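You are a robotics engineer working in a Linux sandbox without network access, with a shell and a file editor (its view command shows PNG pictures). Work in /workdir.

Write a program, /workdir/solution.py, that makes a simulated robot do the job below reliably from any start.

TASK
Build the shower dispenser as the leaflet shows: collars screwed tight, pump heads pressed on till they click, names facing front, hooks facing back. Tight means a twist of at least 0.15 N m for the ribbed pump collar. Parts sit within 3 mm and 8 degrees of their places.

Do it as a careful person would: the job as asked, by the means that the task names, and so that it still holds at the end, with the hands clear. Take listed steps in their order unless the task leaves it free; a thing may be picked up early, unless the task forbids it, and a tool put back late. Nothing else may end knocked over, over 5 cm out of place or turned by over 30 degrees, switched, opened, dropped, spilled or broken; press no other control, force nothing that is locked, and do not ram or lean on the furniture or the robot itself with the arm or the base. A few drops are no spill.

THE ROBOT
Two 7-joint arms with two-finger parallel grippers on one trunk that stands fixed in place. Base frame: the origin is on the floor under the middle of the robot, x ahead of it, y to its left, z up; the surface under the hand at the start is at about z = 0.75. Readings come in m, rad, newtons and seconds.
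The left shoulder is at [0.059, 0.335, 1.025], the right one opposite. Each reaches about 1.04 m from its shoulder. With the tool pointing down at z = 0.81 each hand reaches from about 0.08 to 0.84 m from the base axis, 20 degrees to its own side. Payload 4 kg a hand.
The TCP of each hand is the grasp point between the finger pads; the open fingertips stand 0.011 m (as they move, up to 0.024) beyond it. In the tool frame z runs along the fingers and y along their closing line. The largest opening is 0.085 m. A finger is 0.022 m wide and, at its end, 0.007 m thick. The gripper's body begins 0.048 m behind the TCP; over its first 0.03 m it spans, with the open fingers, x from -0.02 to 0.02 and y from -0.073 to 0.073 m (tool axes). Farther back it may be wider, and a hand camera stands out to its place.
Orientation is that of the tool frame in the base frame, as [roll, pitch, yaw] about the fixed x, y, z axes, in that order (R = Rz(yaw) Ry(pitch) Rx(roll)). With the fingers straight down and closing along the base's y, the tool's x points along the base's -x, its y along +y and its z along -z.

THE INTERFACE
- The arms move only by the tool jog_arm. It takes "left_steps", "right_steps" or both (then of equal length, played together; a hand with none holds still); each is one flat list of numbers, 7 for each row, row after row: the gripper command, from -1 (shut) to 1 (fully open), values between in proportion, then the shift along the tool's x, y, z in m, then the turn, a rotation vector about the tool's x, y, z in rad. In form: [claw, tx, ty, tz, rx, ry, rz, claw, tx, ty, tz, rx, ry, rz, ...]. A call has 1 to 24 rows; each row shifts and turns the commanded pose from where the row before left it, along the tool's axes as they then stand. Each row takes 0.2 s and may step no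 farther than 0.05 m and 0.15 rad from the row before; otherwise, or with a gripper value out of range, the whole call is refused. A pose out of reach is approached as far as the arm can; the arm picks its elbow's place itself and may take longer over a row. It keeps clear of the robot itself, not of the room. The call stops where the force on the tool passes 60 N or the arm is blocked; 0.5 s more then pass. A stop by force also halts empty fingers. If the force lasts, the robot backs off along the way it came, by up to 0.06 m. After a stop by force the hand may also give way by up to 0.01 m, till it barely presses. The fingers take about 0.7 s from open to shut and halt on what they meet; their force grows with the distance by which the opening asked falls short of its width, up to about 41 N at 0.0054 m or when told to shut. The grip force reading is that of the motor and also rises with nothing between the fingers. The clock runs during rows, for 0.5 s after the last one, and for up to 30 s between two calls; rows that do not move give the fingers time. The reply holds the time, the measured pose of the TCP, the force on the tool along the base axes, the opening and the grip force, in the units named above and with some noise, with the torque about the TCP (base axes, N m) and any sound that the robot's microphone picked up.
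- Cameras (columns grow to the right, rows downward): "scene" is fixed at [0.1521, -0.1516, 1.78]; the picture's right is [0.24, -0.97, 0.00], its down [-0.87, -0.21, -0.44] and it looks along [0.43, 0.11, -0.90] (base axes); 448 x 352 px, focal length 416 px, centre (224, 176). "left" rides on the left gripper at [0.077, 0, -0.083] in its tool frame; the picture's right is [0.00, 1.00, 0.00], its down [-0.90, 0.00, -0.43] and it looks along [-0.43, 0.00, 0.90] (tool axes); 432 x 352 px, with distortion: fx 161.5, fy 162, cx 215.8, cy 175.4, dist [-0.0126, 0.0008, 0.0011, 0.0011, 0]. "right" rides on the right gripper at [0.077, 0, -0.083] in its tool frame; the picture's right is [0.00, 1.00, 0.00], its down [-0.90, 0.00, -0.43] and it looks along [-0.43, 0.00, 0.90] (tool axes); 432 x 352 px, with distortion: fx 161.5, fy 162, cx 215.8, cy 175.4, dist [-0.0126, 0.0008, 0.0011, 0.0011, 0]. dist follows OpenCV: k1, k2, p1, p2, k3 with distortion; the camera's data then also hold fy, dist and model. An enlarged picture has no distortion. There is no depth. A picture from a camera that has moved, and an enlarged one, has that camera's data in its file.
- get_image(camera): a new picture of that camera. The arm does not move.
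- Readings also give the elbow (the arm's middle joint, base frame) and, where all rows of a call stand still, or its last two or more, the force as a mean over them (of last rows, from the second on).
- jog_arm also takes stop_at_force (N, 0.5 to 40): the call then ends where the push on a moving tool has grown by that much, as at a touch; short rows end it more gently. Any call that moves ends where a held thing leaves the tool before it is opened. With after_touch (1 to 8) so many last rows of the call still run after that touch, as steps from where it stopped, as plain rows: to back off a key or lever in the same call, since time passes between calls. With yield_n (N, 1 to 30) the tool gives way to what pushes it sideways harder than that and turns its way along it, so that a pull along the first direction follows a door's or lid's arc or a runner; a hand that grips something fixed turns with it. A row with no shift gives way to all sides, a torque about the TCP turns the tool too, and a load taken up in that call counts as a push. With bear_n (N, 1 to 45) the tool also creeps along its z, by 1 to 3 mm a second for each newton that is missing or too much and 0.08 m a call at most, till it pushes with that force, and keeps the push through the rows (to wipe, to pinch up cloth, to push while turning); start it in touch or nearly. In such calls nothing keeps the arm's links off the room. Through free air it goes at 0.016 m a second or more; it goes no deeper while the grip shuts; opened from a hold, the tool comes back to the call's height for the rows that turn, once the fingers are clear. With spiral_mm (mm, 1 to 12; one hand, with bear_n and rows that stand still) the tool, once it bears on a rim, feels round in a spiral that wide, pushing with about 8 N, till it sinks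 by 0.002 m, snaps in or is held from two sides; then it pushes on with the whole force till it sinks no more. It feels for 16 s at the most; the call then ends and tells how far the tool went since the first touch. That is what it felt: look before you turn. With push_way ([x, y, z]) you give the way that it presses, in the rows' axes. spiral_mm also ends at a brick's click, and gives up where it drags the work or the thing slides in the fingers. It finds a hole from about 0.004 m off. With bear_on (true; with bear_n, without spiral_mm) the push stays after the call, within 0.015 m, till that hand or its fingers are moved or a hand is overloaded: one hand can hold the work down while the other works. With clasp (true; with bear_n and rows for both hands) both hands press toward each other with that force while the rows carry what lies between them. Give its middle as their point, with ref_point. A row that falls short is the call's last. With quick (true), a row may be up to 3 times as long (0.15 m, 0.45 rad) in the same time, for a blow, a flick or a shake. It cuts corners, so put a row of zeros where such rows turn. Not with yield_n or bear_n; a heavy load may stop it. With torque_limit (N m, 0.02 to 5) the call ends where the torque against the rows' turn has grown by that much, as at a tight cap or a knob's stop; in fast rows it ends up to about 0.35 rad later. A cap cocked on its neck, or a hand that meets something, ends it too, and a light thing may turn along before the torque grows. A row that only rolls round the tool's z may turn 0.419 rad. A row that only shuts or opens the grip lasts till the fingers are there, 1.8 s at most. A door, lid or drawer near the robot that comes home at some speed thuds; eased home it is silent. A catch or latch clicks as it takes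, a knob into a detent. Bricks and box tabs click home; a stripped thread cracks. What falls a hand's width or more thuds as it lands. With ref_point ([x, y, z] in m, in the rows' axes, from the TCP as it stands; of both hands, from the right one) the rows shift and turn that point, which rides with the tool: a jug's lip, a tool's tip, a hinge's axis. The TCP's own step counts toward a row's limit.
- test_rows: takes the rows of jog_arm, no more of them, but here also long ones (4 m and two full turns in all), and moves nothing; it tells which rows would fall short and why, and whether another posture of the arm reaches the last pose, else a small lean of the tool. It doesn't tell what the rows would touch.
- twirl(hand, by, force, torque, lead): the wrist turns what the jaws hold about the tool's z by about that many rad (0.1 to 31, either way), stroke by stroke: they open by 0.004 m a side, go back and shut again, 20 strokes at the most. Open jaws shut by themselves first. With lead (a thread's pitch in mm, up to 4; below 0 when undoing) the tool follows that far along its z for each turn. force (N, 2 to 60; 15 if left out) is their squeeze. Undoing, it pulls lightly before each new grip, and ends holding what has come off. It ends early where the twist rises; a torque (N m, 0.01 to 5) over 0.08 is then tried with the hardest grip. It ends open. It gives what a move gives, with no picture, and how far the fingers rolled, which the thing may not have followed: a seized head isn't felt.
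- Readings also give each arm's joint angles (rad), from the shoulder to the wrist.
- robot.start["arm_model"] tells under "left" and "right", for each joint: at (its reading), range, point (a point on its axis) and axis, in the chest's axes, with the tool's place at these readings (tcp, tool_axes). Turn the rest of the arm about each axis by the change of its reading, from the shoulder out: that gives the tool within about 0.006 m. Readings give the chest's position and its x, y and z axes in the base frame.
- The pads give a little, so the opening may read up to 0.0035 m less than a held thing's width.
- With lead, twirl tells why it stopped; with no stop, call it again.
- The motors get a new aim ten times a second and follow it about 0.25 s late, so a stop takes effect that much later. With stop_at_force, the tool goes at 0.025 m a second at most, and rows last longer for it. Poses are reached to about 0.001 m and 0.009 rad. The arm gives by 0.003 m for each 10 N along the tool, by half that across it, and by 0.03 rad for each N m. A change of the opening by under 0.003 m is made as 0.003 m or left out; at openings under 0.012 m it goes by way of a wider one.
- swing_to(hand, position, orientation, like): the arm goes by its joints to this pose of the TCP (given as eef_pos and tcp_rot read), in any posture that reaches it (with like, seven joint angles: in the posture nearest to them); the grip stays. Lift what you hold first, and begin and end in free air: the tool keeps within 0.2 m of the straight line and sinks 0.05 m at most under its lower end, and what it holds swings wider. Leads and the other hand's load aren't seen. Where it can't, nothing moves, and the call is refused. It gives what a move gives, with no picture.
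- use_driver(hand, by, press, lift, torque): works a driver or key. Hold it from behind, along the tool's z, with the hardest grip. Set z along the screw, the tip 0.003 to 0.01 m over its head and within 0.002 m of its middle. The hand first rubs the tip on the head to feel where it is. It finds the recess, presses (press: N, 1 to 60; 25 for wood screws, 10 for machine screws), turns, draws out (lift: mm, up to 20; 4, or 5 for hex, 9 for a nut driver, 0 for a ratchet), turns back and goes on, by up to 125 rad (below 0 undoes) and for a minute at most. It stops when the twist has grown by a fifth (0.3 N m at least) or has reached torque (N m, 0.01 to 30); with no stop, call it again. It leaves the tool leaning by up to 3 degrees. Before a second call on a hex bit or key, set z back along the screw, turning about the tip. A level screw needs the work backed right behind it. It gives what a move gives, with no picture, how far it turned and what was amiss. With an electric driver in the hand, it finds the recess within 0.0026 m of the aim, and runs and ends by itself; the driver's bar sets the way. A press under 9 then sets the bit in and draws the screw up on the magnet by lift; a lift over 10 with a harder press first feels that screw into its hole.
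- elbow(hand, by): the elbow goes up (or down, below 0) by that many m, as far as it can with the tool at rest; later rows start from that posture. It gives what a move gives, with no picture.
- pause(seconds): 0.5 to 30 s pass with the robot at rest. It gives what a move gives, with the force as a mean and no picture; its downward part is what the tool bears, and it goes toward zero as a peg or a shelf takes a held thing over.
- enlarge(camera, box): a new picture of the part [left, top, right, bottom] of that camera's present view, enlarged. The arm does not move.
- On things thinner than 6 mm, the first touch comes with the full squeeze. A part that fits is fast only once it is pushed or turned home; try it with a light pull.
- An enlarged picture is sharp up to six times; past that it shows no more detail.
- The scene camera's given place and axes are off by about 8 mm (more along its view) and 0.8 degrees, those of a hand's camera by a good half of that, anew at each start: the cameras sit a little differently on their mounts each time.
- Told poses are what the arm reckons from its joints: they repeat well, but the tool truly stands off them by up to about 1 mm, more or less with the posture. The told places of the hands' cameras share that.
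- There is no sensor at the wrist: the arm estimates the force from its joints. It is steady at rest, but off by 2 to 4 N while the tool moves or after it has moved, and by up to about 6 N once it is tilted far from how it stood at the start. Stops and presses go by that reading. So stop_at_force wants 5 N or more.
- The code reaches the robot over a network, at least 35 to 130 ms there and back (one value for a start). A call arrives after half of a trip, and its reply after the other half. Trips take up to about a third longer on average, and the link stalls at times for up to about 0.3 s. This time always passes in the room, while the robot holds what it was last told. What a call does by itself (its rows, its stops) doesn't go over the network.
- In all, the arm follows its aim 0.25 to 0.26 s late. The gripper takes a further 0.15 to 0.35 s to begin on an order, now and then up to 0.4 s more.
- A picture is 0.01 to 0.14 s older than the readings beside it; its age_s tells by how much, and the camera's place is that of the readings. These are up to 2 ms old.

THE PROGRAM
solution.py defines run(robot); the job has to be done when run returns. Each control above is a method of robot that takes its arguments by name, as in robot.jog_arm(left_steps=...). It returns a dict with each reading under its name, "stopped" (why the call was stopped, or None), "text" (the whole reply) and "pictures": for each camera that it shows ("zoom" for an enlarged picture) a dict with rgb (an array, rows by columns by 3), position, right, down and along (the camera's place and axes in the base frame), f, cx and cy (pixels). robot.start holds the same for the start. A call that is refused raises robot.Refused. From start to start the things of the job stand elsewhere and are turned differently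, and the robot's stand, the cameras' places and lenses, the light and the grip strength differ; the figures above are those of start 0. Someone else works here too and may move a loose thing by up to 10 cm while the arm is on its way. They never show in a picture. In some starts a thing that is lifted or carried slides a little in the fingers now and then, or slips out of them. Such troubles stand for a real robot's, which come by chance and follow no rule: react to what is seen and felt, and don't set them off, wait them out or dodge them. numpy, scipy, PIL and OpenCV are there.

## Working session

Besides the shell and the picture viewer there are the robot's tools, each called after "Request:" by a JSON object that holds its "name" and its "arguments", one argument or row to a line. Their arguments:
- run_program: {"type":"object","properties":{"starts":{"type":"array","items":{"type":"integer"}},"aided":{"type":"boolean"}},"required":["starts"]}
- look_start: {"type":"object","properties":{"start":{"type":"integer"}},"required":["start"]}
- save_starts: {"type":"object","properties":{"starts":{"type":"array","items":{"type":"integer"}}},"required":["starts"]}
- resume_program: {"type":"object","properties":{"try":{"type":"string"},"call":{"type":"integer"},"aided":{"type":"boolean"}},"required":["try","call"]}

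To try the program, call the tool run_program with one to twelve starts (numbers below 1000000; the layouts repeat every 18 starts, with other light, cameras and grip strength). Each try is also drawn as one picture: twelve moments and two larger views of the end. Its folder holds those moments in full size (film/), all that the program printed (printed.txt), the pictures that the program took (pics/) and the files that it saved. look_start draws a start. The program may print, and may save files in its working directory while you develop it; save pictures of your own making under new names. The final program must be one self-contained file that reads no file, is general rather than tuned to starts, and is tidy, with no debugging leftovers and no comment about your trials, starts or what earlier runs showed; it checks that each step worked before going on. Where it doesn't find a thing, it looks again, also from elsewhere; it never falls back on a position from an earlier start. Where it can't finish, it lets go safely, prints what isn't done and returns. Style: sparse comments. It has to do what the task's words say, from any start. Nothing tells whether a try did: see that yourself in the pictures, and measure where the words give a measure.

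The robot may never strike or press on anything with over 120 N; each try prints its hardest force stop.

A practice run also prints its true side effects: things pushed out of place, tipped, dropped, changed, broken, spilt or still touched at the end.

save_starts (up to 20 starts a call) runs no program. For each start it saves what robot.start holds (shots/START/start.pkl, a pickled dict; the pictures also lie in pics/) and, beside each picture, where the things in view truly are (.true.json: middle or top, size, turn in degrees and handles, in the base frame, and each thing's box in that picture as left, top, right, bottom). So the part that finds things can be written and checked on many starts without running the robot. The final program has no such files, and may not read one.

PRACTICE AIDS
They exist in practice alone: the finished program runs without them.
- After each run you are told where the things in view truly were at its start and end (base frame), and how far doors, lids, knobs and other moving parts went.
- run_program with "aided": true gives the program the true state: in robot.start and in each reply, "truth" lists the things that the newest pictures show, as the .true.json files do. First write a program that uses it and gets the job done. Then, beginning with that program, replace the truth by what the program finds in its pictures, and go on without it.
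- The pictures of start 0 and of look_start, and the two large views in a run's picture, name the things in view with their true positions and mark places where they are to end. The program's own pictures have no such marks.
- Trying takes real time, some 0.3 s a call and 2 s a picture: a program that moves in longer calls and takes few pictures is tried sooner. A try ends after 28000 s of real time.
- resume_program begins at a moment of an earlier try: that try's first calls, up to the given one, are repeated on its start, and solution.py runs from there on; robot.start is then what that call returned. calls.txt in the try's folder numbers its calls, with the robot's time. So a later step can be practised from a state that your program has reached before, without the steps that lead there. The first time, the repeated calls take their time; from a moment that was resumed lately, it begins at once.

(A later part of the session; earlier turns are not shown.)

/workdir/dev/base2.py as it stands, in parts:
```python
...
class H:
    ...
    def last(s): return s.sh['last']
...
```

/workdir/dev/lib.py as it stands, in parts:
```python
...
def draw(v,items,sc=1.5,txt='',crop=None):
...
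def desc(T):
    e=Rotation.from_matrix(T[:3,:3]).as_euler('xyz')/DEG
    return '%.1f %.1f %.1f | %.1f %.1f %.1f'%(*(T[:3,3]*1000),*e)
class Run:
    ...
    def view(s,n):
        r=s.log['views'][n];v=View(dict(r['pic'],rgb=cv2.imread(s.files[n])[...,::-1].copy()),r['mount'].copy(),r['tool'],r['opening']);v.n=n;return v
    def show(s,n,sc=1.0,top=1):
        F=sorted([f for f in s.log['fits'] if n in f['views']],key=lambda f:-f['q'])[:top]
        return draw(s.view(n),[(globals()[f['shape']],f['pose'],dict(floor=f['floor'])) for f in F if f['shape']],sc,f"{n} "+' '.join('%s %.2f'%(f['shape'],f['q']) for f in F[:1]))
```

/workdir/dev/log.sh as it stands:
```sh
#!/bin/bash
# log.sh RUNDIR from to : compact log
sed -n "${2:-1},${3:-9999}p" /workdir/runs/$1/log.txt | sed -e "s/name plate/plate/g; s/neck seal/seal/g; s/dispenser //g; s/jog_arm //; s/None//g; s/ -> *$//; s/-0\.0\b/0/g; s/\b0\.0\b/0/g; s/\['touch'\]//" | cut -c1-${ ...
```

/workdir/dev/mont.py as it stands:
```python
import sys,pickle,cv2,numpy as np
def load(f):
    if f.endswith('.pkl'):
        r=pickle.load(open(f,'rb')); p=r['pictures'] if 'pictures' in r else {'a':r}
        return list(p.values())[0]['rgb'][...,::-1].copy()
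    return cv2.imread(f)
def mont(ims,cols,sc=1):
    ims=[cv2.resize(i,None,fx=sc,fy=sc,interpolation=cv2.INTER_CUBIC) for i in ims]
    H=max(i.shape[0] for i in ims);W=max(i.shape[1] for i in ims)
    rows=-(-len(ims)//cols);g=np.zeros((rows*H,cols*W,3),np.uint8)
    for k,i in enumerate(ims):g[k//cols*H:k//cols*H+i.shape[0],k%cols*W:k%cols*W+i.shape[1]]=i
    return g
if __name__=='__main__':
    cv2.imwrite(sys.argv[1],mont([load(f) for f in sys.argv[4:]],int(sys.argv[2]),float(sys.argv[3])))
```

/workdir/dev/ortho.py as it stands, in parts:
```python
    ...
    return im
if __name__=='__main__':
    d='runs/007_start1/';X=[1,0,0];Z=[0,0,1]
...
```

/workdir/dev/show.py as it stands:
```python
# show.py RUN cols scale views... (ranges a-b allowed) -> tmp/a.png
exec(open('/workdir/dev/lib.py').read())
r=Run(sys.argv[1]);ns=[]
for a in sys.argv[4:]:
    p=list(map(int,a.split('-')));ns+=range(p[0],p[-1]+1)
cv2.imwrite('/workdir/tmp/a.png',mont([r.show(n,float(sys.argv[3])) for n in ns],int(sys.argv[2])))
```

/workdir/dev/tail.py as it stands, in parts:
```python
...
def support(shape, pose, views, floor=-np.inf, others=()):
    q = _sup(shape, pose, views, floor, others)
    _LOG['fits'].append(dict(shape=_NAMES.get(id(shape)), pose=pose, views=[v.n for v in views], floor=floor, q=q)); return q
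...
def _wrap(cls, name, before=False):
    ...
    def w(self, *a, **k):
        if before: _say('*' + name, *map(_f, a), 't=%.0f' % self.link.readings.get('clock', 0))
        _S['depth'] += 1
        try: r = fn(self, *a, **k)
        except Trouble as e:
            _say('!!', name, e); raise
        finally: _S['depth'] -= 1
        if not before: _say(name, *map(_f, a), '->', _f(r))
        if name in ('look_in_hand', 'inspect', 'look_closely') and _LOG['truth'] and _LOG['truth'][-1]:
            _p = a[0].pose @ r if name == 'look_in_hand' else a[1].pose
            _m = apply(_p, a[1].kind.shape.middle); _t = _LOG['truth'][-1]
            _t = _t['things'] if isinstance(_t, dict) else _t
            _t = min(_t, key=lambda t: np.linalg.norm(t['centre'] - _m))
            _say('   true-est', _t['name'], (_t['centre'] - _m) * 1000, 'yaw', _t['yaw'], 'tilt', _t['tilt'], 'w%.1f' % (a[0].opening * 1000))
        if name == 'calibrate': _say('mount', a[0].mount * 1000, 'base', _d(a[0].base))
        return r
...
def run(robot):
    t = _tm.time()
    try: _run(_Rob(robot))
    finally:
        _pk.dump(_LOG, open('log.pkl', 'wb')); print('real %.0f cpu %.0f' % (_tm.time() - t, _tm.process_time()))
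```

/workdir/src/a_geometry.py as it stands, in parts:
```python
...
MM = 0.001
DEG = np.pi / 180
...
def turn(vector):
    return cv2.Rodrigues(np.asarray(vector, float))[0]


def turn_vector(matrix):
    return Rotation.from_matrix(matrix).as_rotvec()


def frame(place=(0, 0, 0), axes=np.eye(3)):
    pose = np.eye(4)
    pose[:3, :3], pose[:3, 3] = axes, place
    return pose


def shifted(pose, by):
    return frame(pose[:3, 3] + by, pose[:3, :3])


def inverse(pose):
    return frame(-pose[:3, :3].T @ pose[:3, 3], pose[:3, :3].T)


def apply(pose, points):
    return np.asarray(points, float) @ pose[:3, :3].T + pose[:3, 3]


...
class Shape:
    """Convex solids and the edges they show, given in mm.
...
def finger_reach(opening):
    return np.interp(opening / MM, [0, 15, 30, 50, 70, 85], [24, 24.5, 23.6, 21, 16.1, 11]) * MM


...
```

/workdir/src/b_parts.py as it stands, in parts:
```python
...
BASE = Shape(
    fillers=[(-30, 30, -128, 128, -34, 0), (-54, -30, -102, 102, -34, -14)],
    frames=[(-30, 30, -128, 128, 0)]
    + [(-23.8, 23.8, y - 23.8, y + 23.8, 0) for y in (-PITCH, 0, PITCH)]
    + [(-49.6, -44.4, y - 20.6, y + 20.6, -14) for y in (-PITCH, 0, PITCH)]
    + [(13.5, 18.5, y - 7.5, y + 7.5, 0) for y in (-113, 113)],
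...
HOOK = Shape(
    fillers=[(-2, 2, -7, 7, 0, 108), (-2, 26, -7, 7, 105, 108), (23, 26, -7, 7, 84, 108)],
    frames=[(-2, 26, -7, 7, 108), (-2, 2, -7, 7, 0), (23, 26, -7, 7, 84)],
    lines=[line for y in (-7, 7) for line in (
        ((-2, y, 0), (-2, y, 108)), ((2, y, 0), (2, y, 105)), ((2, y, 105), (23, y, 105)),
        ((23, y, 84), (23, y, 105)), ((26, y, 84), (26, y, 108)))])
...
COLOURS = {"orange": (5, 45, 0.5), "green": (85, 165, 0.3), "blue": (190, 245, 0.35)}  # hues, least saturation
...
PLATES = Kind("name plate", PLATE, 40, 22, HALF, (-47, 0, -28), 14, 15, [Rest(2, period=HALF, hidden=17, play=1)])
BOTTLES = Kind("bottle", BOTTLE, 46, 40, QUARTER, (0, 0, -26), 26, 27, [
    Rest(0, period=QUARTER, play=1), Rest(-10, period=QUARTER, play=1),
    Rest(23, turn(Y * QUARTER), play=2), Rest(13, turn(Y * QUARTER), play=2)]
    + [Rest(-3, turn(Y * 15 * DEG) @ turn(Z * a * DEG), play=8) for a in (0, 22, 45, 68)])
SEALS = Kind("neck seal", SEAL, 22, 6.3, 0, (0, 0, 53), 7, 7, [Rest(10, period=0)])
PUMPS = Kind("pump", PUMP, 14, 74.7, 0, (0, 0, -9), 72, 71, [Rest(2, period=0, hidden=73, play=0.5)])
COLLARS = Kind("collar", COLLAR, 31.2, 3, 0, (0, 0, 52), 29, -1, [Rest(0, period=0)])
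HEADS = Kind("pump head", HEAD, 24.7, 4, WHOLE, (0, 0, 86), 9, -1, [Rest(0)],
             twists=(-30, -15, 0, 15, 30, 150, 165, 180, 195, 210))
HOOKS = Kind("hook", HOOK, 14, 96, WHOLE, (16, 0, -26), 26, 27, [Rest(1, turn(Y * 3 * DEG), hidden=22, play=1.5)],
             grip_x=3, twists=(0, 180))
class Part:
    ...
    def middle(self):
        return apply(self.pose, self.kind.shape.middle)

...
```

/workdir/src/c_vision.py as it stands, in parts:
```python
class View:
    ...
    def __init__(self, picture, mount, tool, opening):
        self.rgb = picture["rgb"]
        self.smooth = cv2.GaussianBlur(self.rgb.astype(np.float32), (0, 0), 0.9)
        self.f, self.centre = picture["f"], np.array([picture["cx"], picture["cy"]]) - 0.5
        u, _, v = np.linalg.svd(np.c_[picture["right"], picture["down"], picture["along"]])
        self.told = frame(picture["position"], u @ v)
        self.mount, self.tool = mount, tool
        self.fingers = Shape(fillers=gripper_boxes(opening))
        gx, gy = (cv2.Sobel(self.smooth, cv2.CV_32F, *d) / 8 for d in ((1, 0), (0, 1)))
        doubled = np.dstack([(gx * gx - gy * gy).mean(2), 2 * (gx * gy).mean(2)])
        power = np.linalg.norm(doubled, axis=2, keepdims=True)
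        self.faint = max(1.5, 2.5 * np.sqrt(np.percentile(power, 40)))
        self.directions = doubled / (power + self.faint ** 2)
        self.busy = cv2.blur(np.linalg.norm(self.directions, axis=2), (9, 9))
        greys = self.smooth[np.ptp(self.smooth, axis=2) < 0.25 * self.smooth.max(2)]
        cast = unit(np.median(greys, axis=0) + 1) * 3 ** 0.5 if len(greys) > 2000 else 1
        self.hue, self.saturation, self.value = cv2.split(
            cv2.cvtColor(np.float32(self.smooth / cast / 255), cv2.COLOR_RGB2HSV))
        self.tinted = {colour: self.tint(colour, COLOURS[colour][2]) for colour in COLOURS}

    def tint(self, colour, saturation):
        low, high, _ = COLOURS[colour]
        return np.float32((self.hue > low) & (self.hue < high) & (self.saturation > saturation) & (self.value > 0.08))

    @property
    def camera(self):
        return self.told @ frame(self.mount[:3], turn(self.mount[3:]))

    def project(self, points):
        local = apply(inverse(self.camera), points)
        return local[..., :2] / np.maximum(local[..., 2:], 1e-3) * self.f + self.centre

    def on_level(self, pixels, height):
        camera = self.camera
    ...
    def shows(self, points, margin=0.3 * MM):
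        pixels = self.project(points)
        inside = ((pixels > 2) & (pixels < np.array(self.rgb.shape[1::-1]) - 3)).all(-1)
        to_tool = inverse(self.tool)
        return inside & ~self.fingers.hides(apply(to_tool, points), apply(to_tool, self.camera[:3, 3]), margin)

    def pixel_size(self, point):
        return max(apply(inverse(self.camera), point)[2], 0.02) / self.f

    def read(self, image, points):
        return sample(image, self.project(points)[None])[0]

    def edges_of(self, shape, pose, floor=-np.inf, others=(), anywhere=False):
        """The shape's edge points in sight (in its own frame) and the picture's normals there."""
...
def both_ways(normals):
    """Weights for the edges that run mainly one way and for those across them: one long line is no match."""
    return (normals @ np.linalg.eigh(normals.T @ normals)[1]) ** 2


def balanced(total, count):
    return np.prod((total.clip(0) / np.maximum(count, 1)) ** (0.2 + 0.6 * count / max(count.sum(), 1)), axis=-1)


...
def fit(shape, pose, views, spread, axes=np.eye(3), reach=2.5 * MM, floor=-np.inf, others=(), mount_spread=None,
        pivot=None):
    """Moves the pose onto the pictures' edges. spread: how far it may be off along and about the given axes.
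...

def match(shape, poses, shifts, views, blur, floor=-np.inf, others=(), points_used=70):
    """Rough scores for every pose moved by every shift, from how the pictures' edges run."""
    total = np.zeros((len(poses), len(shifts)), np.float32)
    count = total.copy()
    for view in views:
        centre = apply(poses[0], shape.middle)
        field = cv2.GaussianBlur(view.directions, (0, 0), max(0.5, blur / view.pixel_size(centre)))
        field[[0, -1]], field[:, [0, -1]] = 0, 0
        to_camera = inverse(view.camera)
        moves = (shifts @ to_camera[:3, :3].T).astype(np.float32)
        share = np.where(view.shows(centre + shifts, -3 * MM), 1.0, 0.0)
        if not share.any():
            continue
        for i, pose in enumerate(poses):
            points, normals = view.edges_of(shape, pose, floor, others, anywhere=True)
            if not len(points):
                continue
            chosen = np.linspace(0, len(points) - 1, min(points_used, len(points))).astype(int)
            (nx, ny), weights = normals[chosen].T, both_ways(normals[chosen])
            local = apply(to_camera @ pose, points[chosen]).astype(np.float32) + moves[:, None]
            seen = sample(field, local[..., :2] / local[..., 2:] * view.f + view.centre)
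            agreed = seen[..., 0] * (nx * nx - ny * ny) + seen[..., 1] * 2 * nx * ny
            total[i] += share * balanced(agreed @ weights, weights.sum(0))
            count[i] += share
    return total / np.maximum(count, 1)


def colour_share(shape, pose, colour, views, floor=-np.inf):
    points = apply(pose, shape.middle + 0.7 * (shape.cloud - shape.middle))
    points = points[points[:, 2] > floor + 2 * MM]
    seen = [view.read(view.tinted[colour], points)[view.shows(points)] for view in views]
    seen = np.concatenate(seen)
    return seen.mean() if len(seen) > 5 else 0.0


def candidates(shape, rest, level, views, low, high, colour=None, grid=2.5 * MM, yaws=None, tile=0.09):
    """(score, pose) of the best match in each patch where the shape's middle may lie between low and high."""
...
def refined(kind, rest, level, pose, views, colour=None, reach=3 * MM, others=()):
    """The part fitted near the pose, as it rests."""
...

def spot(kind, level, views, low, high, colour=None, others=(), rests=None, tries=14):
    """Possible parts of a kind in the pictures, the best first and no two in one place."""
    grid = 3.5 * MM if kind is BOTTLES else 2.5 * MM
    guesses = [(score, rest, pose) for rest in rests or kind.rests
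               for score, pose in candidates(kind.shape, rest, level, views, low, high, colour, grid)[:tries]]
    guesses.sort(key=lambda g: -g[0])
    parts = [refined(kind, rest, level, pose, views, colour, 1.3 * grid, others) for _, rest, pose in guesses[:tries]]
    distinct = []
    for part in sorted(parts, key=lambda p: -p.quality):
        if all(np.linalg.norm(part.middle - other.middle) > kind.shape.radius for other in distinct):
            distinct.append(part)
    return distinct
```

```bash
cd /workdir; dev/log.sh 012_start19 1 99 170
```

```text
0/0 start [539.7 42.6 878.1|-180.0 -0.7 -179.5] F [0.5, -0.6, 0.3] T [0.09, 0.11, 0] w31.2 
1/1 base [540.5 -24.9 794.3|0 0 0.2] 0.5022388542320838
2/1 > twirl  [541.4  41.8 872. ] w47.2 F [-0.7, -1.1, -1.3] ['fingers rolled: 17.157', 'strokes: 9']
2/1 twirl [541.4 41.8 872.0|-179.1 -0.1 96.0] F [-0.7, -1.1, -1.3] T [0.06, 0.13, -0.13] w47.2 
3/1 > twirl  [539.6  41.  872.9] w48.8 F [-0.5, -2.1, -0.4] ['fingers rolled: 0.611', 'strokes: 4', 'stopped: it turns too hard, or the strokes slip, at about 0.67 N m']
3/1 twirl [539.6 41.0 872.9|-178.1 0 107.8] F [-0.5, -2.1, -0.4] T [0.25, 0.07, -0.04] w48.8 
4/2 base [540.0 -24.9 794.3|0 0 0] 0.15035052743596725
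5/2 still [539.6 41.0 872.9|-178.1 0 107.8] F [-0.6, -2.1, -0.5] T [0.25, 0.05, -0.04] w48.8 
7/2 gripped [539.1 40.8 873.4|-177.9 0 107.8] F [-2.2, -2.5, 1.0] T [0.18, 0.21, -0.05] w31.2 
8/2 free 0 [538.9 41.0 873.5|-177.7 0 106.5] F [-3.6, -3.6, 2.2] T [-0.02, 0.22, 0.16] w31.2 
9/2 free 1 [538.4 40.9 873.4|-177.9 0.1 105.5] F [-3.6, -3.7, 2.9] T [0.05, 0.16, 0.37] w31.2 
10/3 base [541.5 -25.3 794.3|0 0 -0.4] 0.1380625489720035
11/3 pressed [538.5 40.6 873.1|-178.1 0.1 105.4] F [-4.3, -4.4, 7.0] T [0.02, 0.17, 0.32] w31.2 
12/3 pressed [538.5 40.6 873.0|-178.2 0 105.3] F [-5.9, -5.9, 12.9] T [-0.01, 0.23, 0.31] w31.2 
13/3 held 0 [538.4 40.7 873.0|-178.3 0 104.2] F [-6.4, -5.3, 12.8] T [0.07, 0.22, 0.42] w31.6 
14/3 held 1 [538.4 40.8 872.9|-178.3 0 103.0] F [-6.7, -5.2, 12.8] T [0.08, 0.17, 0.47] w31.6 
15/3 held 2 [538.4 40.8 872.8|-178.3 0 101.6] F [-7.1, -5.0, 12.9] T [0.05, 0.1, 0.57] w31.6 
16/3 held 3 [538.4 41.1 872.9|-178.2 0.3 100.3] F [-7.3, -5.1, 12.6] T [0.14, -0.03, 0.53] w31.6 
17/3 held 4 [537.9 41.4 872.7|-178.3 0.3 98.8] F [-7.1, -5.1, 12.8] T [0.03, 0.07, 0.54] w31.6 
18/3 held 5 [537.9 41.5 872.6|-178.4 0.2 97.2] F [-7.0, -5.2, 12.5] T [0.05, -0.01, 0.42] w31.6 
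19/3 held 6 [538.0 41.6 872.6|-178.2 0.3 95.9] F [-6.6, -5.5, 12.8] T [0.06, 0.09, 0.55] w32.0 
20/3 held 7 [538.0 41.7 872.5|-178.3 0.1 94.4] F [-6.9, -5.2, 12.8] T [0.09, 0.18, 0.59] w32.0 
21/3 held 8 [538.0 42.0 872.5|-178.4 0.5 93.0] F [-7.2, -5.4, 13.0] T [0.11, 0.07, 0.58] w32.0 
22/3 held 9 [538.0 41.7 872.3|-178.3 0.3 91.5] F [-7.5, -5.6, 12.7] T [0.14, -0.05, 0.45] w32.0 
23/3 held 10 [538.2 41.8 872.2|-178.2 0.4 90.4] F [-7.0, -5.1, 11.1] T [0.06, -0.15, 0.49] w32.4 
24/3 held 11 [538.2 42.0 872.1|-178.4 0.3 88.9] F [-6.5, -4.8, 10.7] T [0.14, -0.05, 0.45] w32.4 
25/3 held 12 [538.3 42.0 872.0|-178.3 0.5 87.2] F [-6.3, -4.9, 11.3] T [0.12, 0.07, 0.5] w32.4 
26/3 held 13 [538.0 42.1 871.9|-178.3 0.8 85.9] F [-6.8, -5.1, 11.5] T [0.25, 0.07, 0.59] w32.4 
27/3 held 14 [538.1 42.0 871.7|-178.4 0.5 84.3] F [-6.8, -4.1, 10.5] T [0.25, 0.13, 0.62] w32.8 
28/3 held 15 [538.3 42.0 871.6|-178.3 0.5 82.9] F [-6.6, -4.4, 10.9] T [0.19, 0.12, 0.59] w32.8 
29/3 held 16 [538.3 42.1 871.4|-178.4 0.8 81.5] F [-7.0, -3.4, 10.9] T [0.2, 0.11, 0.49] w32.8 
30/3 held 17 [538.6 41.9 870.9|-178.4 0.6 80.0] F [-5.5, -2.3, 9.1] T [0.17, 0, 0.48] w32.8 
31/3 held 18 [538.8 42.1 870.8|-178.5 0.6 78.8] F [-6.3, -3.7, 9.6] T [0.1, 0.01, 0.47] w32.8 
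32/3 held 19 [538.5 42.1 870.6|-178.6 0.8 77.0] F [-5.5, -2.3, 9.0] T [0.12, 0.02, 0.46] w32.8 
33/3 held 20 [538.5 42.1 870.5|-178.5 0.8 75.7] F [-5.6, -2.2, 9.0] T [0.06, 0.02, 0.47] w32.8 
34/3 held 21 [538.9 42.3 870.4|-178.3 0.9 74.2] F [-6.5, -2.4, 9.2] T [0.02, 0, 0.42] w32.8 
35/3 held 22 [538.7 42.3 870.6|-178.4 0.6 73.0] F [-5.4, -2.3, 8.8] T [0.19, 0.01, 0.45] w32.8 
36/3 held 23 [538.6 42.4 870.4|-178.6 0.8 71.2] F [-5.1, -2.8, 9.0] T [0.29, 0.06, 0.48] w32.8 
37/3 held 24 [538.7 42.3 870.3|-178.4 1.0 69.9] F [-4.8, -2.7, 8.8] T [0.17, -0.08, 0.49] w32.8 
38/3 held 25 [538.9 42.5 870.2|-178.7 1.0 68.3] F [-3.9, -2.1, 7.1] T [0.17, -0.01, 0.29] w32.8 
39/3 held 26 [539.0 42.7 870.2|-178.7 0.7 66.9] F [-4.2, -2.5, 7.3] T [0.19, 0.02, 0.26] w32.4 
40/3 held 27 [539.1 42.6 870.2|-178.7 1.2 65.3] F [-4.4, -2.0, 7.0] T [0.19, 0.01, 0.25] w32.4 
41/3 held 28 [539.3 42.6 870.2|-178.7 0.9 63.9] F [-4.4, -2.0, 6.6] T [0.17, 0.09, 0.21] w32.0 
42/3 held 29 [539.2 42.6 870.0|-178.9 1.1 62.2] F [-2.8, -1.6, 6.3] T [0.12, 0.19, 0.08] w32.0 
43/3 held 30 [539.6 42.4 870.0|-178.5 1.3 60.9] F [-3.0, -1.3, 6.9] T [0.13, 0.22, 0.07] w31.6 
44/3 held 31 [539.2 42.4 869.9|-178.7 1.0 60.0] F [-2.6, -2.0, 7.0] T [0.11, 0.07, 0.29] w31.6 
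45/3 held 32 [539.1 42.5 869.8|-178.9 1.1 58.4] F [-4.0, -2.1, 7.5] T [0.07, 0.12, 0.44] w31.6 
46/3 held 33 [539.2 42.4 869.8|-178.8 1.3 57.4] F [-3.8, -2.1, 7.4] T [0.1, 0.04, 0.53] w31.2 
47/3 held 34 [539.1 42.4 869.7|-178.9 1.3 55.8] F [-3.9, -2.4, 7.5] T [0.18, 0, 0.63] w31.6 
48/3 held 35 [538.7 42.7 869.5|-179.0 1.3 54.7] F [-4.0, -2.5, 7.6] T [0.16, -0.03, 0.65] w31.6 
49/3 held 36 [538.6 42.7 869.4|-179.1 1.4 53.3] F [-3.8, -2.1, 7.3] T [0.18, 0.03, 0.7] w31.6 
50/3 held 37 [538.5 42.7 869.4|-179.2 1.3 52.0] F [-3.7, -2.4, 7.4] T [0.17, 0.09, 0.72] w31.6 
51/3 held 38 [538.4 42.7 869.3|-179.3 1.3 50.3] F [-3.8, -1.9, 6.6] T [0.1, 0.06, 0.7] w32.0 
52/3 held 39 [538.5 42.7 869.2|-179.3 1.5 49.0] F [-3.8, -2.2, 6.4] T [0.16, -0.04, 0.66] w32.0 
53/4 base [541.1 -27.5 794.3|0 0 -0.4] 0.1507046229241656
```

```bash
cd /workdir
python3 - <<'E'
import pickle
L=pickle.load(open('/workdir/runs/012_start19/log.pkl','rb'))
for T in L['truth']:
    print([(t['name'][:14],t['centre'],t['yaw']) for t in T if t['name'] in('orange dispenser bottle','ribbed pump collar','green dispenser bottle')])
E
```

```text
[('orange dispens', [0.541, 0.043, 0.811], 0.0), ('green dispense', [0.541, -0.025, 0.811], -90.0), ('ribbed pump co', [0.541, 0.043, 0.86], -89.0)]
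[('orange dispens', [0.535, 0.039, 0.811], -90.0), ('green dispense', [0.468, 0.04, 0.81], -180.0), ('ribbed pump co', [0.535, 0.039, 0.853], -18.0)]
[('orange dispens', [0.537, 0.04, 0.812], -92.0), ('green dispense', [0.468, 0.041, 0.81], 179.0), ('ribbed pump co', [0.538, 0.04, 0.853], -20.0)]
[('orange dispens', [0.536, 0.04, 0.811], -94.0), ('green dispense', [0.467, 0.043, 0.81], 178.0), ('ribbed pump co', [0.536, 0.04, 0.853], -37.0)]
```

```bash
cd /workdir
cat > tmp/t.py <<'E'
exec(open('/workdir/dev/lib.py').read())
for d,by in (('010_start19',-.0245),('010_start25',-.025),('010_start23',.025)):
  r=Run(d);V=[r.view(n) for n in range(8,17)]
  level=0.7602
  for y in (by-.23,by-.31):
    p=frame([.664,y,level+.001],turn(Y*3*DEG))
    q=refined(HOOKS,HOOKS.rests[0],level,p,V)
    print(desc(q.pose),'%.2f'%q.quality,np.array([support(HOOK,q.pose,[v],level+.022) for v in V]),match(HOOK,[q.pose],np.zeros((1,3)),V,1.25*MM,level+.022))
    m=apply(q.pose,[.012,0,.065])[None]
    print('   busy',np.array([v.shows(m)[0]*v.read(cv2.dilate(v.busy,np.ones((int(2*HOOK.radius/v.pixel_size(m[0]))//2+1,)*2)),m)[0] for v in V]))
C=candidates(HOOK,HOOKS.rests[0],level,V,(.35,by-.57),(.81,by-.11))
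for s,p in C[:30:2]: print('%.2f'%s,desc(p))
E
python3 tmp/t.py; python3 dev/show.py 010_start23 3 0.75 8-16
```

```text
663.9 -254.5 761.4 | -0.1 2.9 -0.8 0.63 [0.   0.   0.   0.53 0.39 0.   0.   0.62 0.59] [[0.29]]
   busy [0.   0.   0.   0.93 0.96 0.   0.   0.98 0.98]
663.4 -334.1 762.0 | 0.4 3.2 1.4 0.64 [0.   0.   0.   0.38 0.52 0.03 0.   0.58 0.7 ] [[0.29]]
   busy [0.   0.   0.   0.91 0.95 0.   0.   0.95 0.99]
664.1 -255.8 760.9 | 0.0 3.0 -1.1 0.61 [0.   0.   0.   0.51 0.37 0.   0.   0.61 0.59] [[0.33]]
   busy [0.   0.   0.   0.93 0.95 0.   0.   0.97 0.98]
664.0 -335.8 761.5 | 0.3 3.0 1.1 0.65 [0.   0.   0.   0.37 0.53 0.01 0.   0.62 0.68] [[0.3]]
   busy [0.   0.   0.   0.96 0.94 0.   0.   0.96 0.98]
665.1 -205.8 761.5 | -0.1 2.9 -1.5 0.57 [0.   0.   0.   0.49 0.33 0.   0.   0.63 0.46] [[0.27]]
   busy [0.   0.   0.   0.93 0.   0.   0.   0.98 0.97]
665.4 -286.0 761.9 | -0.0 2.7 0.1 0.56 [0.   0.   0.   0.32 0.49 0.   0.   0.52 0.55] [[0.24]]
   busy [0.   0.   0.   0.94 0.93 0.   0.   0.95 0.97]
0.38 369.6 -527.5 761.2 | 0.0 3.0 0.0
0.33 378.4 -504.7 761.2 | 0.0 3.0 -93.3
0.31 794.6 -197.5 761.2 | 0.0 3.0 0.0
0.30 378.4 -180.3 761.2 | 0.0 3.0 93.3
0.29 731.9 -149.7 761.2 | 0.0 3.0 106.7
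0.29 419.4 -149.7 761.2 | 0.0 3.0 -160.0
0.27 372.8 -225.7 761.2 | 0.0 3.0 -173.3
0.26 701.4 -80.9 761.2 | -0.0 3.0 -66.7
0.25 732.8 -138.2 761.2 | 0.0 3.0 -173.3
0.25 372.8 -216.8 761.2 | 0.0 3.0 173.3
0.24 430.2 -295.8 761.2 | 0.0 3.0 120.0
0.24 693.8 -91.9 761.2 | 0.0 3.0 26.7
0.24 809.4 -84.7 761.2 | 0.0 3.0 -160.0
0.22 782.1 -195.0 761.2 | 0.0 3.0 0.0
0.22 754.6 -192.5 761.2 | 0.0 3.0 0.0
```

View /workdir/tmp/a.png

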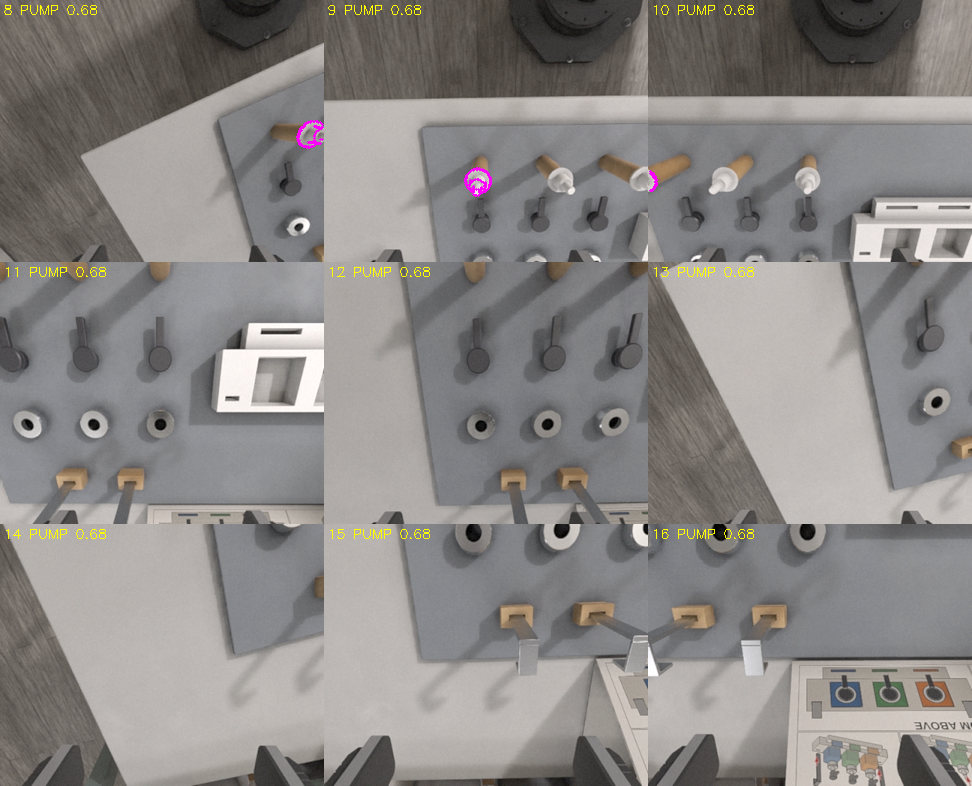

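```bash
cd /workdir && python3 - <<'E'
p='src/c_vision.py';s=open(p).read()
a=s.index('def match(');b=s.index('def colour_share(')
s=s[:a]+'''def match(shape, poses, shifts, views, slack, floor=-np.inf, others=(), points_used=70):
    """Rough scores for every pose moved by every shift, from how the pictures' edges run."""
    total, count = np.zeros((2, len(poses), len(shifts), 2))
    for view in views:
        centre = apply(poses[0], shape.middle)
        if not view.shows(centre + shifts, -3 * MM).any():
            continue
        field = view.edge_field(int(np.clip(round(slack / view.pixel_size(centre) - 0.3), 0, 6)))
        to_camera = inverse(view.camera)
        moves = (shifts @ to_camera[:3, :3].T).astype(np.float32)
        for i, pose in enumerate(poses):
            points, normals = view.edges_of(shape, pose, floor, others, anywhere=True)
            if len(points) < 5:
                continue
            chosen = np.linspace(0, len(points) - 1, min(points_used, len(points))).astype(int)
            ways = np.round(np.arctan2(normals[chosen, 1], normals[chosen, 0]) * 8 / np.pi).astype(int) % 8
            local = apply(to_camera @ pose, points[chosen]).astype(np.float32) + moves[:, None]
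            columns, rows = (np.clip(local[..., k] / local[..., 2] * view.f + (view.centre[k] + 0.5), 0,
                                     field.shape[2 - k] - 1).astype(np.int32) for k in (0, 1))
            seen, weights = field[ways, rows, columns], both_ways(normals[chosen]) / len(chosen)
            total[i] += np.nan_to_num(seen) @ weights
            count[i] += np.isfinite(seen) @ weights
    return balanced(total, count) * (1 - 0.6 * np.exp(-count.sum(2)))


'''+s[b:]
s=s.replace('''    return np.prod((total.clip(0) / np.maximum(count, 1)) ** (0.2 + 0.6 * count / max(count.sum(), 1)), axis=-1)''',
'''    count = count + 1e-9
    return np.prod((total.clip(0) / count) ** (0.2 + 0.6 * count / count.sum(-1, keepdims=True)), axis=-1)''')
s=s.replace('''    @property
    def camera(self):''','''    def edge_field(self, reach):
        """For eight ways that an edge may run: how clearly one passes within so many pixels."""
        if reach not in self.fields:
            angles = np.arange(8) * np.pi / 4
            field = np.float32([self.directions @ (np.cos(a), np.sin(a)) for a in angles]).clip(0) ** 2
            disc = cv2.getStructuringElement(cv2.MORPH_ELLIPSE, (2 * reach + 1,) * 2)
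            field = np.array([cv2.dilate(layer, disc) for layer in field])
            field -= 0.6 * np.array([cv2.blur(layer, (4 * reach + 7,) * 2) for layer in field])
            field[:, [0, -1]] = field[:, :, [0, -1]] = np.nan
            self.fields[reach] = field
        return self.fields[reach]

    @property
    def camera(self):''')
s=s.replace("        self.busy =","        self.fields = {}\n        self.busy =")
s=s.replace("tries=14","tries=20")
open(p,'w').write(s)
E
cat > dev/bench.py <<'E'
exec(open('/workdir/dev/lib.py').read())
import time
def bench(d,sides='rl'):
  r=Run(d);txt=open(r.d+'/log.txt').read().split('\n');T=r.log['truth']
  starts=sorted({int(l.split()[0].split('/')[1]) for l in txt if ' spot ' in l})[:2]
  for side,end in zip('rl',starts):
    if side not in sides: continue
    l=[l for l in txt if ' mount [' in l]['rl'.index(side)];b=np.array(l.split('base [')[1].split('|')[0].split(),float)/1000
    V=[r.view(n) for n in range(end-9,end)];O=[(BASE,frame(b))];sg=1 if side=='l' else -1
    e=sorted((b[1]+sg*.11,b[1]+sg*.57));lo,hi=(b[0]-.19,e[0]),(b[0]+.27,e[1])
    W=[(PUMPS,None,3),(HOOKS,None,2),(COLLARS,None,3),(HEADS,None,3)] if side=='r' else [(k,c,1) for k in (BOTTLES,PLATES) for c in COLOURS]+[(SEALS,None,3)]
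    for k,c,n in W:
        t=time.time();F=spot(k,b[2]-.034,V,lo,hi,c,O);O+=[(k.shape,p.pose) for p in F[:n]]
        print(d[-7:],k.name[-5:],c or '','%.0fs'%(time.time()-t),' '.join('%d,%d:%.2f'%(p.middle[0]*1000,(p.middle[1]-b[1])*1000,p.quality)+(' |' if i==n-1 else '') for i,p in enumerate(F[:n+1])))
if __name__=='__main__':
    for d in sys.argv[2:]: bench(d,sys.argv[1])
E
python3 dev/bench.py r 010_start19 010_start23 010_start25 > tmp/o1 & python3 dev/bench.py l 010_start19 010_start23 010_start25 > tmp/o2; wait; cat tmp/o1 tmp/o2
```

```text
start19 pump  6s 438,-189:0.68 438,-270:0.67 438,-350:0.65 | 798,-164:0.33
start19 hook  11s 678,-309:0.64 678,-230:0.63 | 718,-185:0.46
start19 ollar  5s 589,-270:0.70 588,-189:0.67 588,-350:0.63 | 763,-147:0.27
start19  head  18s 506,-189:0.68 506,-270:0.65 506,-350:0.63 | 747,-146:0.32
start23 pump  6s 440,-350:0.68 440,-190:0.67 440,-270:0.64 | 576,-190:0.29
start23 hook  11s 808,-222:0.64 679,-230:0.57 | 679,-310:0.56
start23 ollar  5s 590,-269:0.59 590,-189:0.58 590,-350:0.55 | 516,-269:0.25
start23  head  17s 507,-190:0.60 507,-270:0.55 507,-350:0.55 | 744,-146:0.27
start25 pump  6s 439,-189:0.68 439,-269:0.67 439,-350:0.67 | 787,-175:0.34
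start25 hook  12s 678,-309:0.64 678,-230:0.61 | 722,-184:0.52
start25 ollar  5s 589,-270:0.65 589,-350:0.64 589,-189:0.59 | 763,-148:0.27
start25  head  19s 506,-189:0.65 506,-270:0.61 506,-349:0.61 | 744,-147:0.30
start19 ottle orange 12s 687,418:0.59 | 750,117:0.06
start19 ottle green 11s 648,179:0.62 | 737,114:0.05
start19 ottle blue 14s 621,315:0.57 |
start19 plate orange 3s 453,179:0.61 | 719,419:0.29
start19 plate green 3s 453,340:0.53 | 656,202:0.25
start19 plate blue 3s 453,260:0.57 | 644,324:0.28
start19  seal  4s 533,259:0.68 533,180:0.67 533,339:0.67 | 776,116:0.34
start23 ottle orange 13s 696,276:0.63 | 752,117:0.06
start23 ottle green 13s 630,183:0.62 | 728,118:0.06
start23 ottle blue 12s 651,394:0.64 |
start23 plate orange 3s 456,179:0.60 | 722,289:0.40
start23 plate green 3s 456,340:0.61 | 632,209:0.27
start23 plate blue 2s 456,260:0.62 | 674,383:0.40
start23  seal  4s 536,340:0.73 536,260:0.70 535,180:0.67 | 739,112:0.30
start25 ottle orange 11s 649,259:0.66 | 750,118:0.07
start25 ottle green 12s 649,179:0.63 | 734,114:0.06
start25 ottle blue 11s 650,415:0.66 |
start25 plate orange 2s 455,179:0.63 | 680,259:0.32
start25 plate green 3s 455,340:0.59 | 647,155:0.47
start25 plate blue 2s 455,259:0.61 | 677,419:0.38
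start25  seal  5s 534,339:0.76 534,259:0.72 534,179:0.72 | 777,116:0.33
```

```bash
cd /workdir && cat >> src/c_vision.py <<'E'


def held_pose(kind, hold, view):
    """The held part's pose in the tool frame and its quality. It may have slid or swung between the pads."""
    shape, tool = kind.shape, view.tool
    axes, pivot = tool[:3, :3], apply(tool, (finger_reach(kind.width) - 6 * MM) * Z)
    shifts = np.array([(x, 0, z) for x in np.arange(-7, 7.1) for z in np.arange(-4, 14.1, 2)]) * MM @ axes.T
    poses = [frame(pivot, turn(axes[:, 1] * a)) @ shifted(tool @ hold, -pivot) for a in np.arange(-14, 15, 2) * DEG]
    scores = match(shape, poses, shifts, [view], 0.6 * MM, points_used=150)
    guesses = [tool @ hold]
    for _ in range(3):
        i, k = np.unravel_index(scores.argmax(), scores.shape)
        guesses.append(shifted(poses[i], shifts[k]))
        scores[max(i - 1, 0):i + 2, np.linalg.norm(shifts - shifts[k], axis=1) < 2.5 * MM] = 0
    loose = [fit(shape, pose, [view], [3 * MM, 0.2 * MM, 3 * MM, 0.003, 0.05, 0.003], axes, 1.2 * MM, pivot=pivot)
             for pose in guesses]
    quality, pose = max(((support(shape, pose, [view]), pose) for pose in loose), key=lambda entry: entry[0])
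    return inverse(tool) @ pose, quality
E
cat > dev/inhand.py <<'E'
exec(open('/workdir/dev/lib.py').read())
import re
K={k.name:k for k in (PLATES,BOTTLES,SEALS,PUMPS,COLLARS,HEADS,HOOKS)}
def P(s):
    a=np.array(s.replace('|',' ').split(),float);return frame(a[:3]/1000,Rotation.from_euler('xyz',a[3:]*DEG).as_matrix())
for d in sys.argv[1:]:
    r=Run(d);last=None;out=''
    for l in open(r.d+'/log.txt'):
        if '*pick' in l: last=None;print(out) if out else 0;out=''
        if ' look_in_hand ' in l and '->' in l:
            n=int(l.split()[0].split('/')[1])-1;k=[k for nm,k in K.items() if nm+'None' in l][0]
            if last is None: last=P(re.findall(r'\[(.*?)\]',l)[0]);out='%s %3d %-6s'%(d[-2:],n,k.name[-6:])
            v=r.view(n);h,q=held_pose(k,last,v);g=[k.grip_x,0,k.tips+.006]
            t=fit(k.shape,v.tool@last,[v],[.4*MM,.2*MM,.3*MM,.003,.003,.003],v.tool[:3,:3],1.5*MM)
            dd=(apply(h,g)-apply(last,g))*1000
            out+=' | dx%5.1f dz%5.1f p%5.1f q%.2f tight%.2f'%(dd[0],dd[2],turn_vector(h[:3,:3]@last[:3,:3].T)[1]/DEG,q,support(k.shape,t,[v]))
    print(out)
E
python3 dev/inhand.py 010_start19 010_start25 > tmp/o1 & python3 dev/inhand.py 010_start23 > tmp/o2; wait; cat tmp/o1 tmp/o2
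```

```text
19  32  plate | dx -3.0 dz  2.0 p -4.1 q0.44 tight0.38 | dx -0.7 dz -0.2 p -2.7 q0.85 tight0.64
19  36  plate | dx  0.5 dz -1.8 p -5.1 q0.52 tight0.44 | dx -0.9 dz  1.1 p -1.0 q0.70 tight0.69
19  40  plate | dx -0.6 dz -0.5 p -4.7 q0.51 tight0.43 | dx -0.0 dz -0.1 p -1.4 q0.82 tight0.82
19  44 bottle | dx -0.4 dz  0.0 p  0.0 q0.65 tight0.65 | dx -0.2 dz  0.4 p  0.2 q0.63 tight0.63
19  48 bottle | dx -0.4 dz  0.4 p  0.1 q0.58 tight0.58 | dx -0.5 dz  0.6 p  0.2 q0.67 tight0.66
19  52 bottle | dx  0.2 dz  0.1 p -0.1 q0.54 tight0.54 | dx  0.8 dz  0.7 p  0.3 q0.62 tight0.62
19  86 k seal | dx -0.8 dz  1.2 p  0.4 q0.83 tight0.81 | dx  0.0 dz  0.3 p  0.8 q0.84 tight0.83
19  90 k seal | dx -2.7 dz  3.6 p -0.7 q0.73 tight0.61 | dx -0.3 dz -0.1 p  0.7 q0.84 tight0.84
19  94 pump   | dx -0.1 dz  0.3 p  0.6 q0.39 tight0.39 | dx  0.3 dz -0.9 p -0.4 q0.74 tight0.69
19  98 pump   | dx -0.9 dz  0.9 p  1.1 q0.49 tight0.48 | dx -0.5 dz  0.0 p  0.3 q0.72 tight0.72
19 102 pump   | dx -0.2 dz  0.6 p  0.9 q0.46 tight0.46 | dx -0.3 dz  0.6 p  0.8 q0.69 tight0.69
19 106 collar | dx  0.2 dz -0.5 p -0.5 q0.88 tight0.87 | dx -0.1 dz -0.2 p -0.4 q0.88 tight0.87
19 110 collar | dx  0.2 dz -0.2 p -0.4 q0.85 tight0.85 | dx  0.3 dz -0.0 p -0.3 q0.87 tight0.87
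25  32  plate | dx  2.9 dz -2.2 p 10.3 q0.46 tight0.37 | dx -1.8 dz  1.4 p -1.5 q0.69 tight0.66
25  36  plate | dx -0.5 dz -0.5 p -5.1 q0.50 tight0.35 | dx  2.5 dz -3.4 p -3.2 q0.66 tight0.49
25  40  plate | dx  0.0 dz -1.7 p -5.3 q0.36 tight0.31 | dx -0.5 dz  2.0 p  8.9 q0.69 tight0.57
25  44 bottle | dx -0.0 dz  1.0 p -0.1 q0.61 tight0.57 | dx -0.4 dz  1.4 p  0.1 q0.62 tight0.57
25  48 bottle | dx -0.6 dz -0.5 p  0.1 q0.61 tight0.61 | dx -0.2 dz -0.3 p  0.2 q0.68 tight0.67
25  52 bottle | dx  0.5 dz  0.6 p  1.2 q0.63 tight0.58 | dx  0.4 dz  3.9 p  0.2 q0.66 tight0.38
23  32  plate | dx -1.3 dz  0.7 p -6.1 q0.46 tight0.29 | dx -1.7 dz  2.0 p  3.3 q0.78 tight0.64
23  36  plate | dx -0.5 dz -0.4 p -4.7 q0.51 tight0.41 | dx -2.5 dz  3.0 p -0.6 q0.66 tight0.59
23  40  plate | dx -1.7 dz  0.2 p -5.8 q0.45 tight0.31 | dx  2.5 dz -2.6 p  1.3 q0.66 tight0.33
23  44 bottle | dx -0.9 dz  1.6 p  0.2 q0.55 tight0.50 | dx  0.1 dz  1.1 p  0.5 q0.57 tight0.56
23  48 bottle | dx -0.5 dz  0.4 p  0.2 q0.62 tight0.62 | dx -0.3 dz  0.5 p  0.1 q0.58 tight0.58
23  52 bottle | dx  0.8 dz -0.1 p -0.2 q0.66 tight0.65 | dx  1.4 dz -0.0 p  0.1 q0.59 tight0.58
23 116 pump   | dx  1.1 dz -1.3 p -1.1 q0.27 tight0.27 | dx -5.6 dz 11.3 p -1.9 q0.37 tight0.33
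23 120 pump   | dx  0.7 dz -0.8 p  0.6 q0.28 tight0.29 | dx -8.5 dz 15.1 p -5.3 q0.34 tight0.33
23 124 pump   | dx -0.1 dz  0.5 p -0.3 q0.28 tight0.27 | dx  2.3 dz -4.2 p -3.8 q0.35 tight0.34
23 128 collar | dx  0.8 dz -0.7 p -0.1 q0.47 tight0.39 | dx -0.0 dz  0.1 p -0.4 q0.72 tight0.72
23 132 collar | dx  0.2 dz -0.1 p -0.2 q0.80 tight0.81 | dx -2.7 dz  3.3 p -3.0 q0.42 tight0.35
```

```bash
cd /workdir && python3 - <<'E'
exec(open('/workdir/dev/lib.py').read())
r=Run('010_start23');r2=Run('010_start19')
ims=[r.view(n).rgb[...,::-1] for n in (33,41,117,133)]+[r.show(n) for n in (33,41,117,133)]+[r2.view(n).rgb[...,::-1] for n in (33,95,94,107)]
cv2.imwrite('tmp/a.png',mont(ims,4,.75))
E
```

```text
(no output)
```

View /workdir/tmp/a.png

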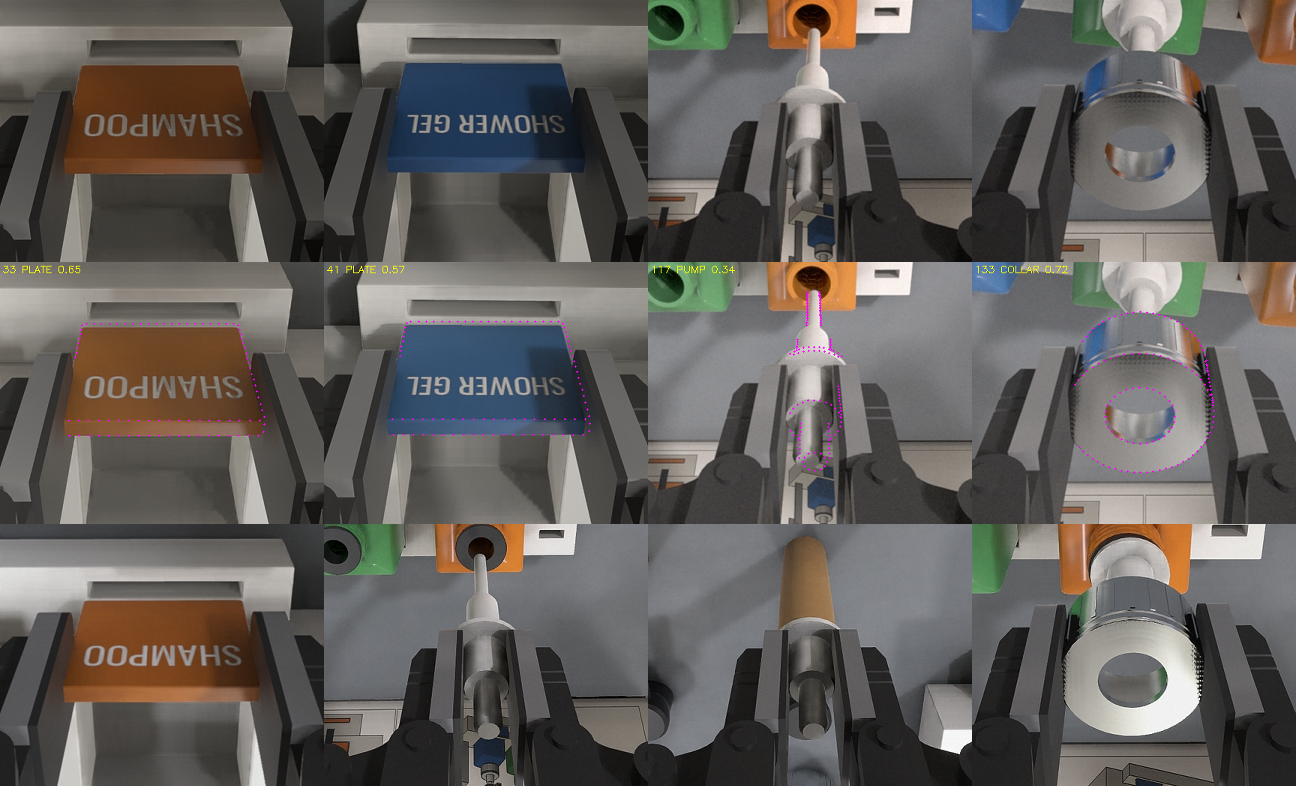

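```bash
cd /workdir && grep -h " mount \[" runs/010_start*/log.txt && cat > tmp/t.py <<'E'
exec(open('/workdir/dev/lib.py').read())
def pads(w):
    i,t=w/MM/2,finger_reach(w)/MM
    return Shape(boxes=[(-11,11,i,i+7,t-37.5,t),(-11,11,-i-7,-i,t-37.5,t)],spacing=1.5)
ims=[]
for d,ns in (('010_start19',(33,107)),('010_start23',(33,133)),('010_start25',(33,7))):
    r=Run(d)
    for n in ns:
        v=r.view(n);w=r.log['views'][n]['opening'];v.fingers=Shape(fillers=[(0,1,0,1,500,501)])
        ims.append(draw(v,[(pads(w),v.tool)],1.5 if n!=7 else 3,f'{d[-2:]} {n}',crop=(640,400)))
cv2.imwrite('tmp/a.png',mont(ims,2))
E
python3 tmp/t.py
```

```text
18/7 mount [-3.3 -2.4 -4.7 -3.8  2.8  7.9] base [540.9 -24.3 794.3|-0.0 0.0 0.0]
55/22 mount [ 1.6  1.3 -4.6  2.2  0.5  5.1] base [540.5 -24.2 793.9|0.0 0.0 -0.1]
18/7 mount [ 1.2  2.8  1.9  3.3 -1.3 -3.7] base [542.1 24.2 794.1|-0.0 -0.0 0.0]
57/22 mount [-2.8 -3.   8.  -4.  -1.4  0. ] base [542.7 23.7 794.5|-0.0 -0.0 -0.1]
18/7 mount [ 3.3  0.2 -1.  -5.3  0.3 -8. ] base [541.6 -25.9 794.0|0.0 0.0 -0.0]
55/22 mount [ 0.7  1.4 -5.8 -1.1 -5.7 -6.9] base [541.9 -25.5 794.1|0.0 -0.0 0.0]
```

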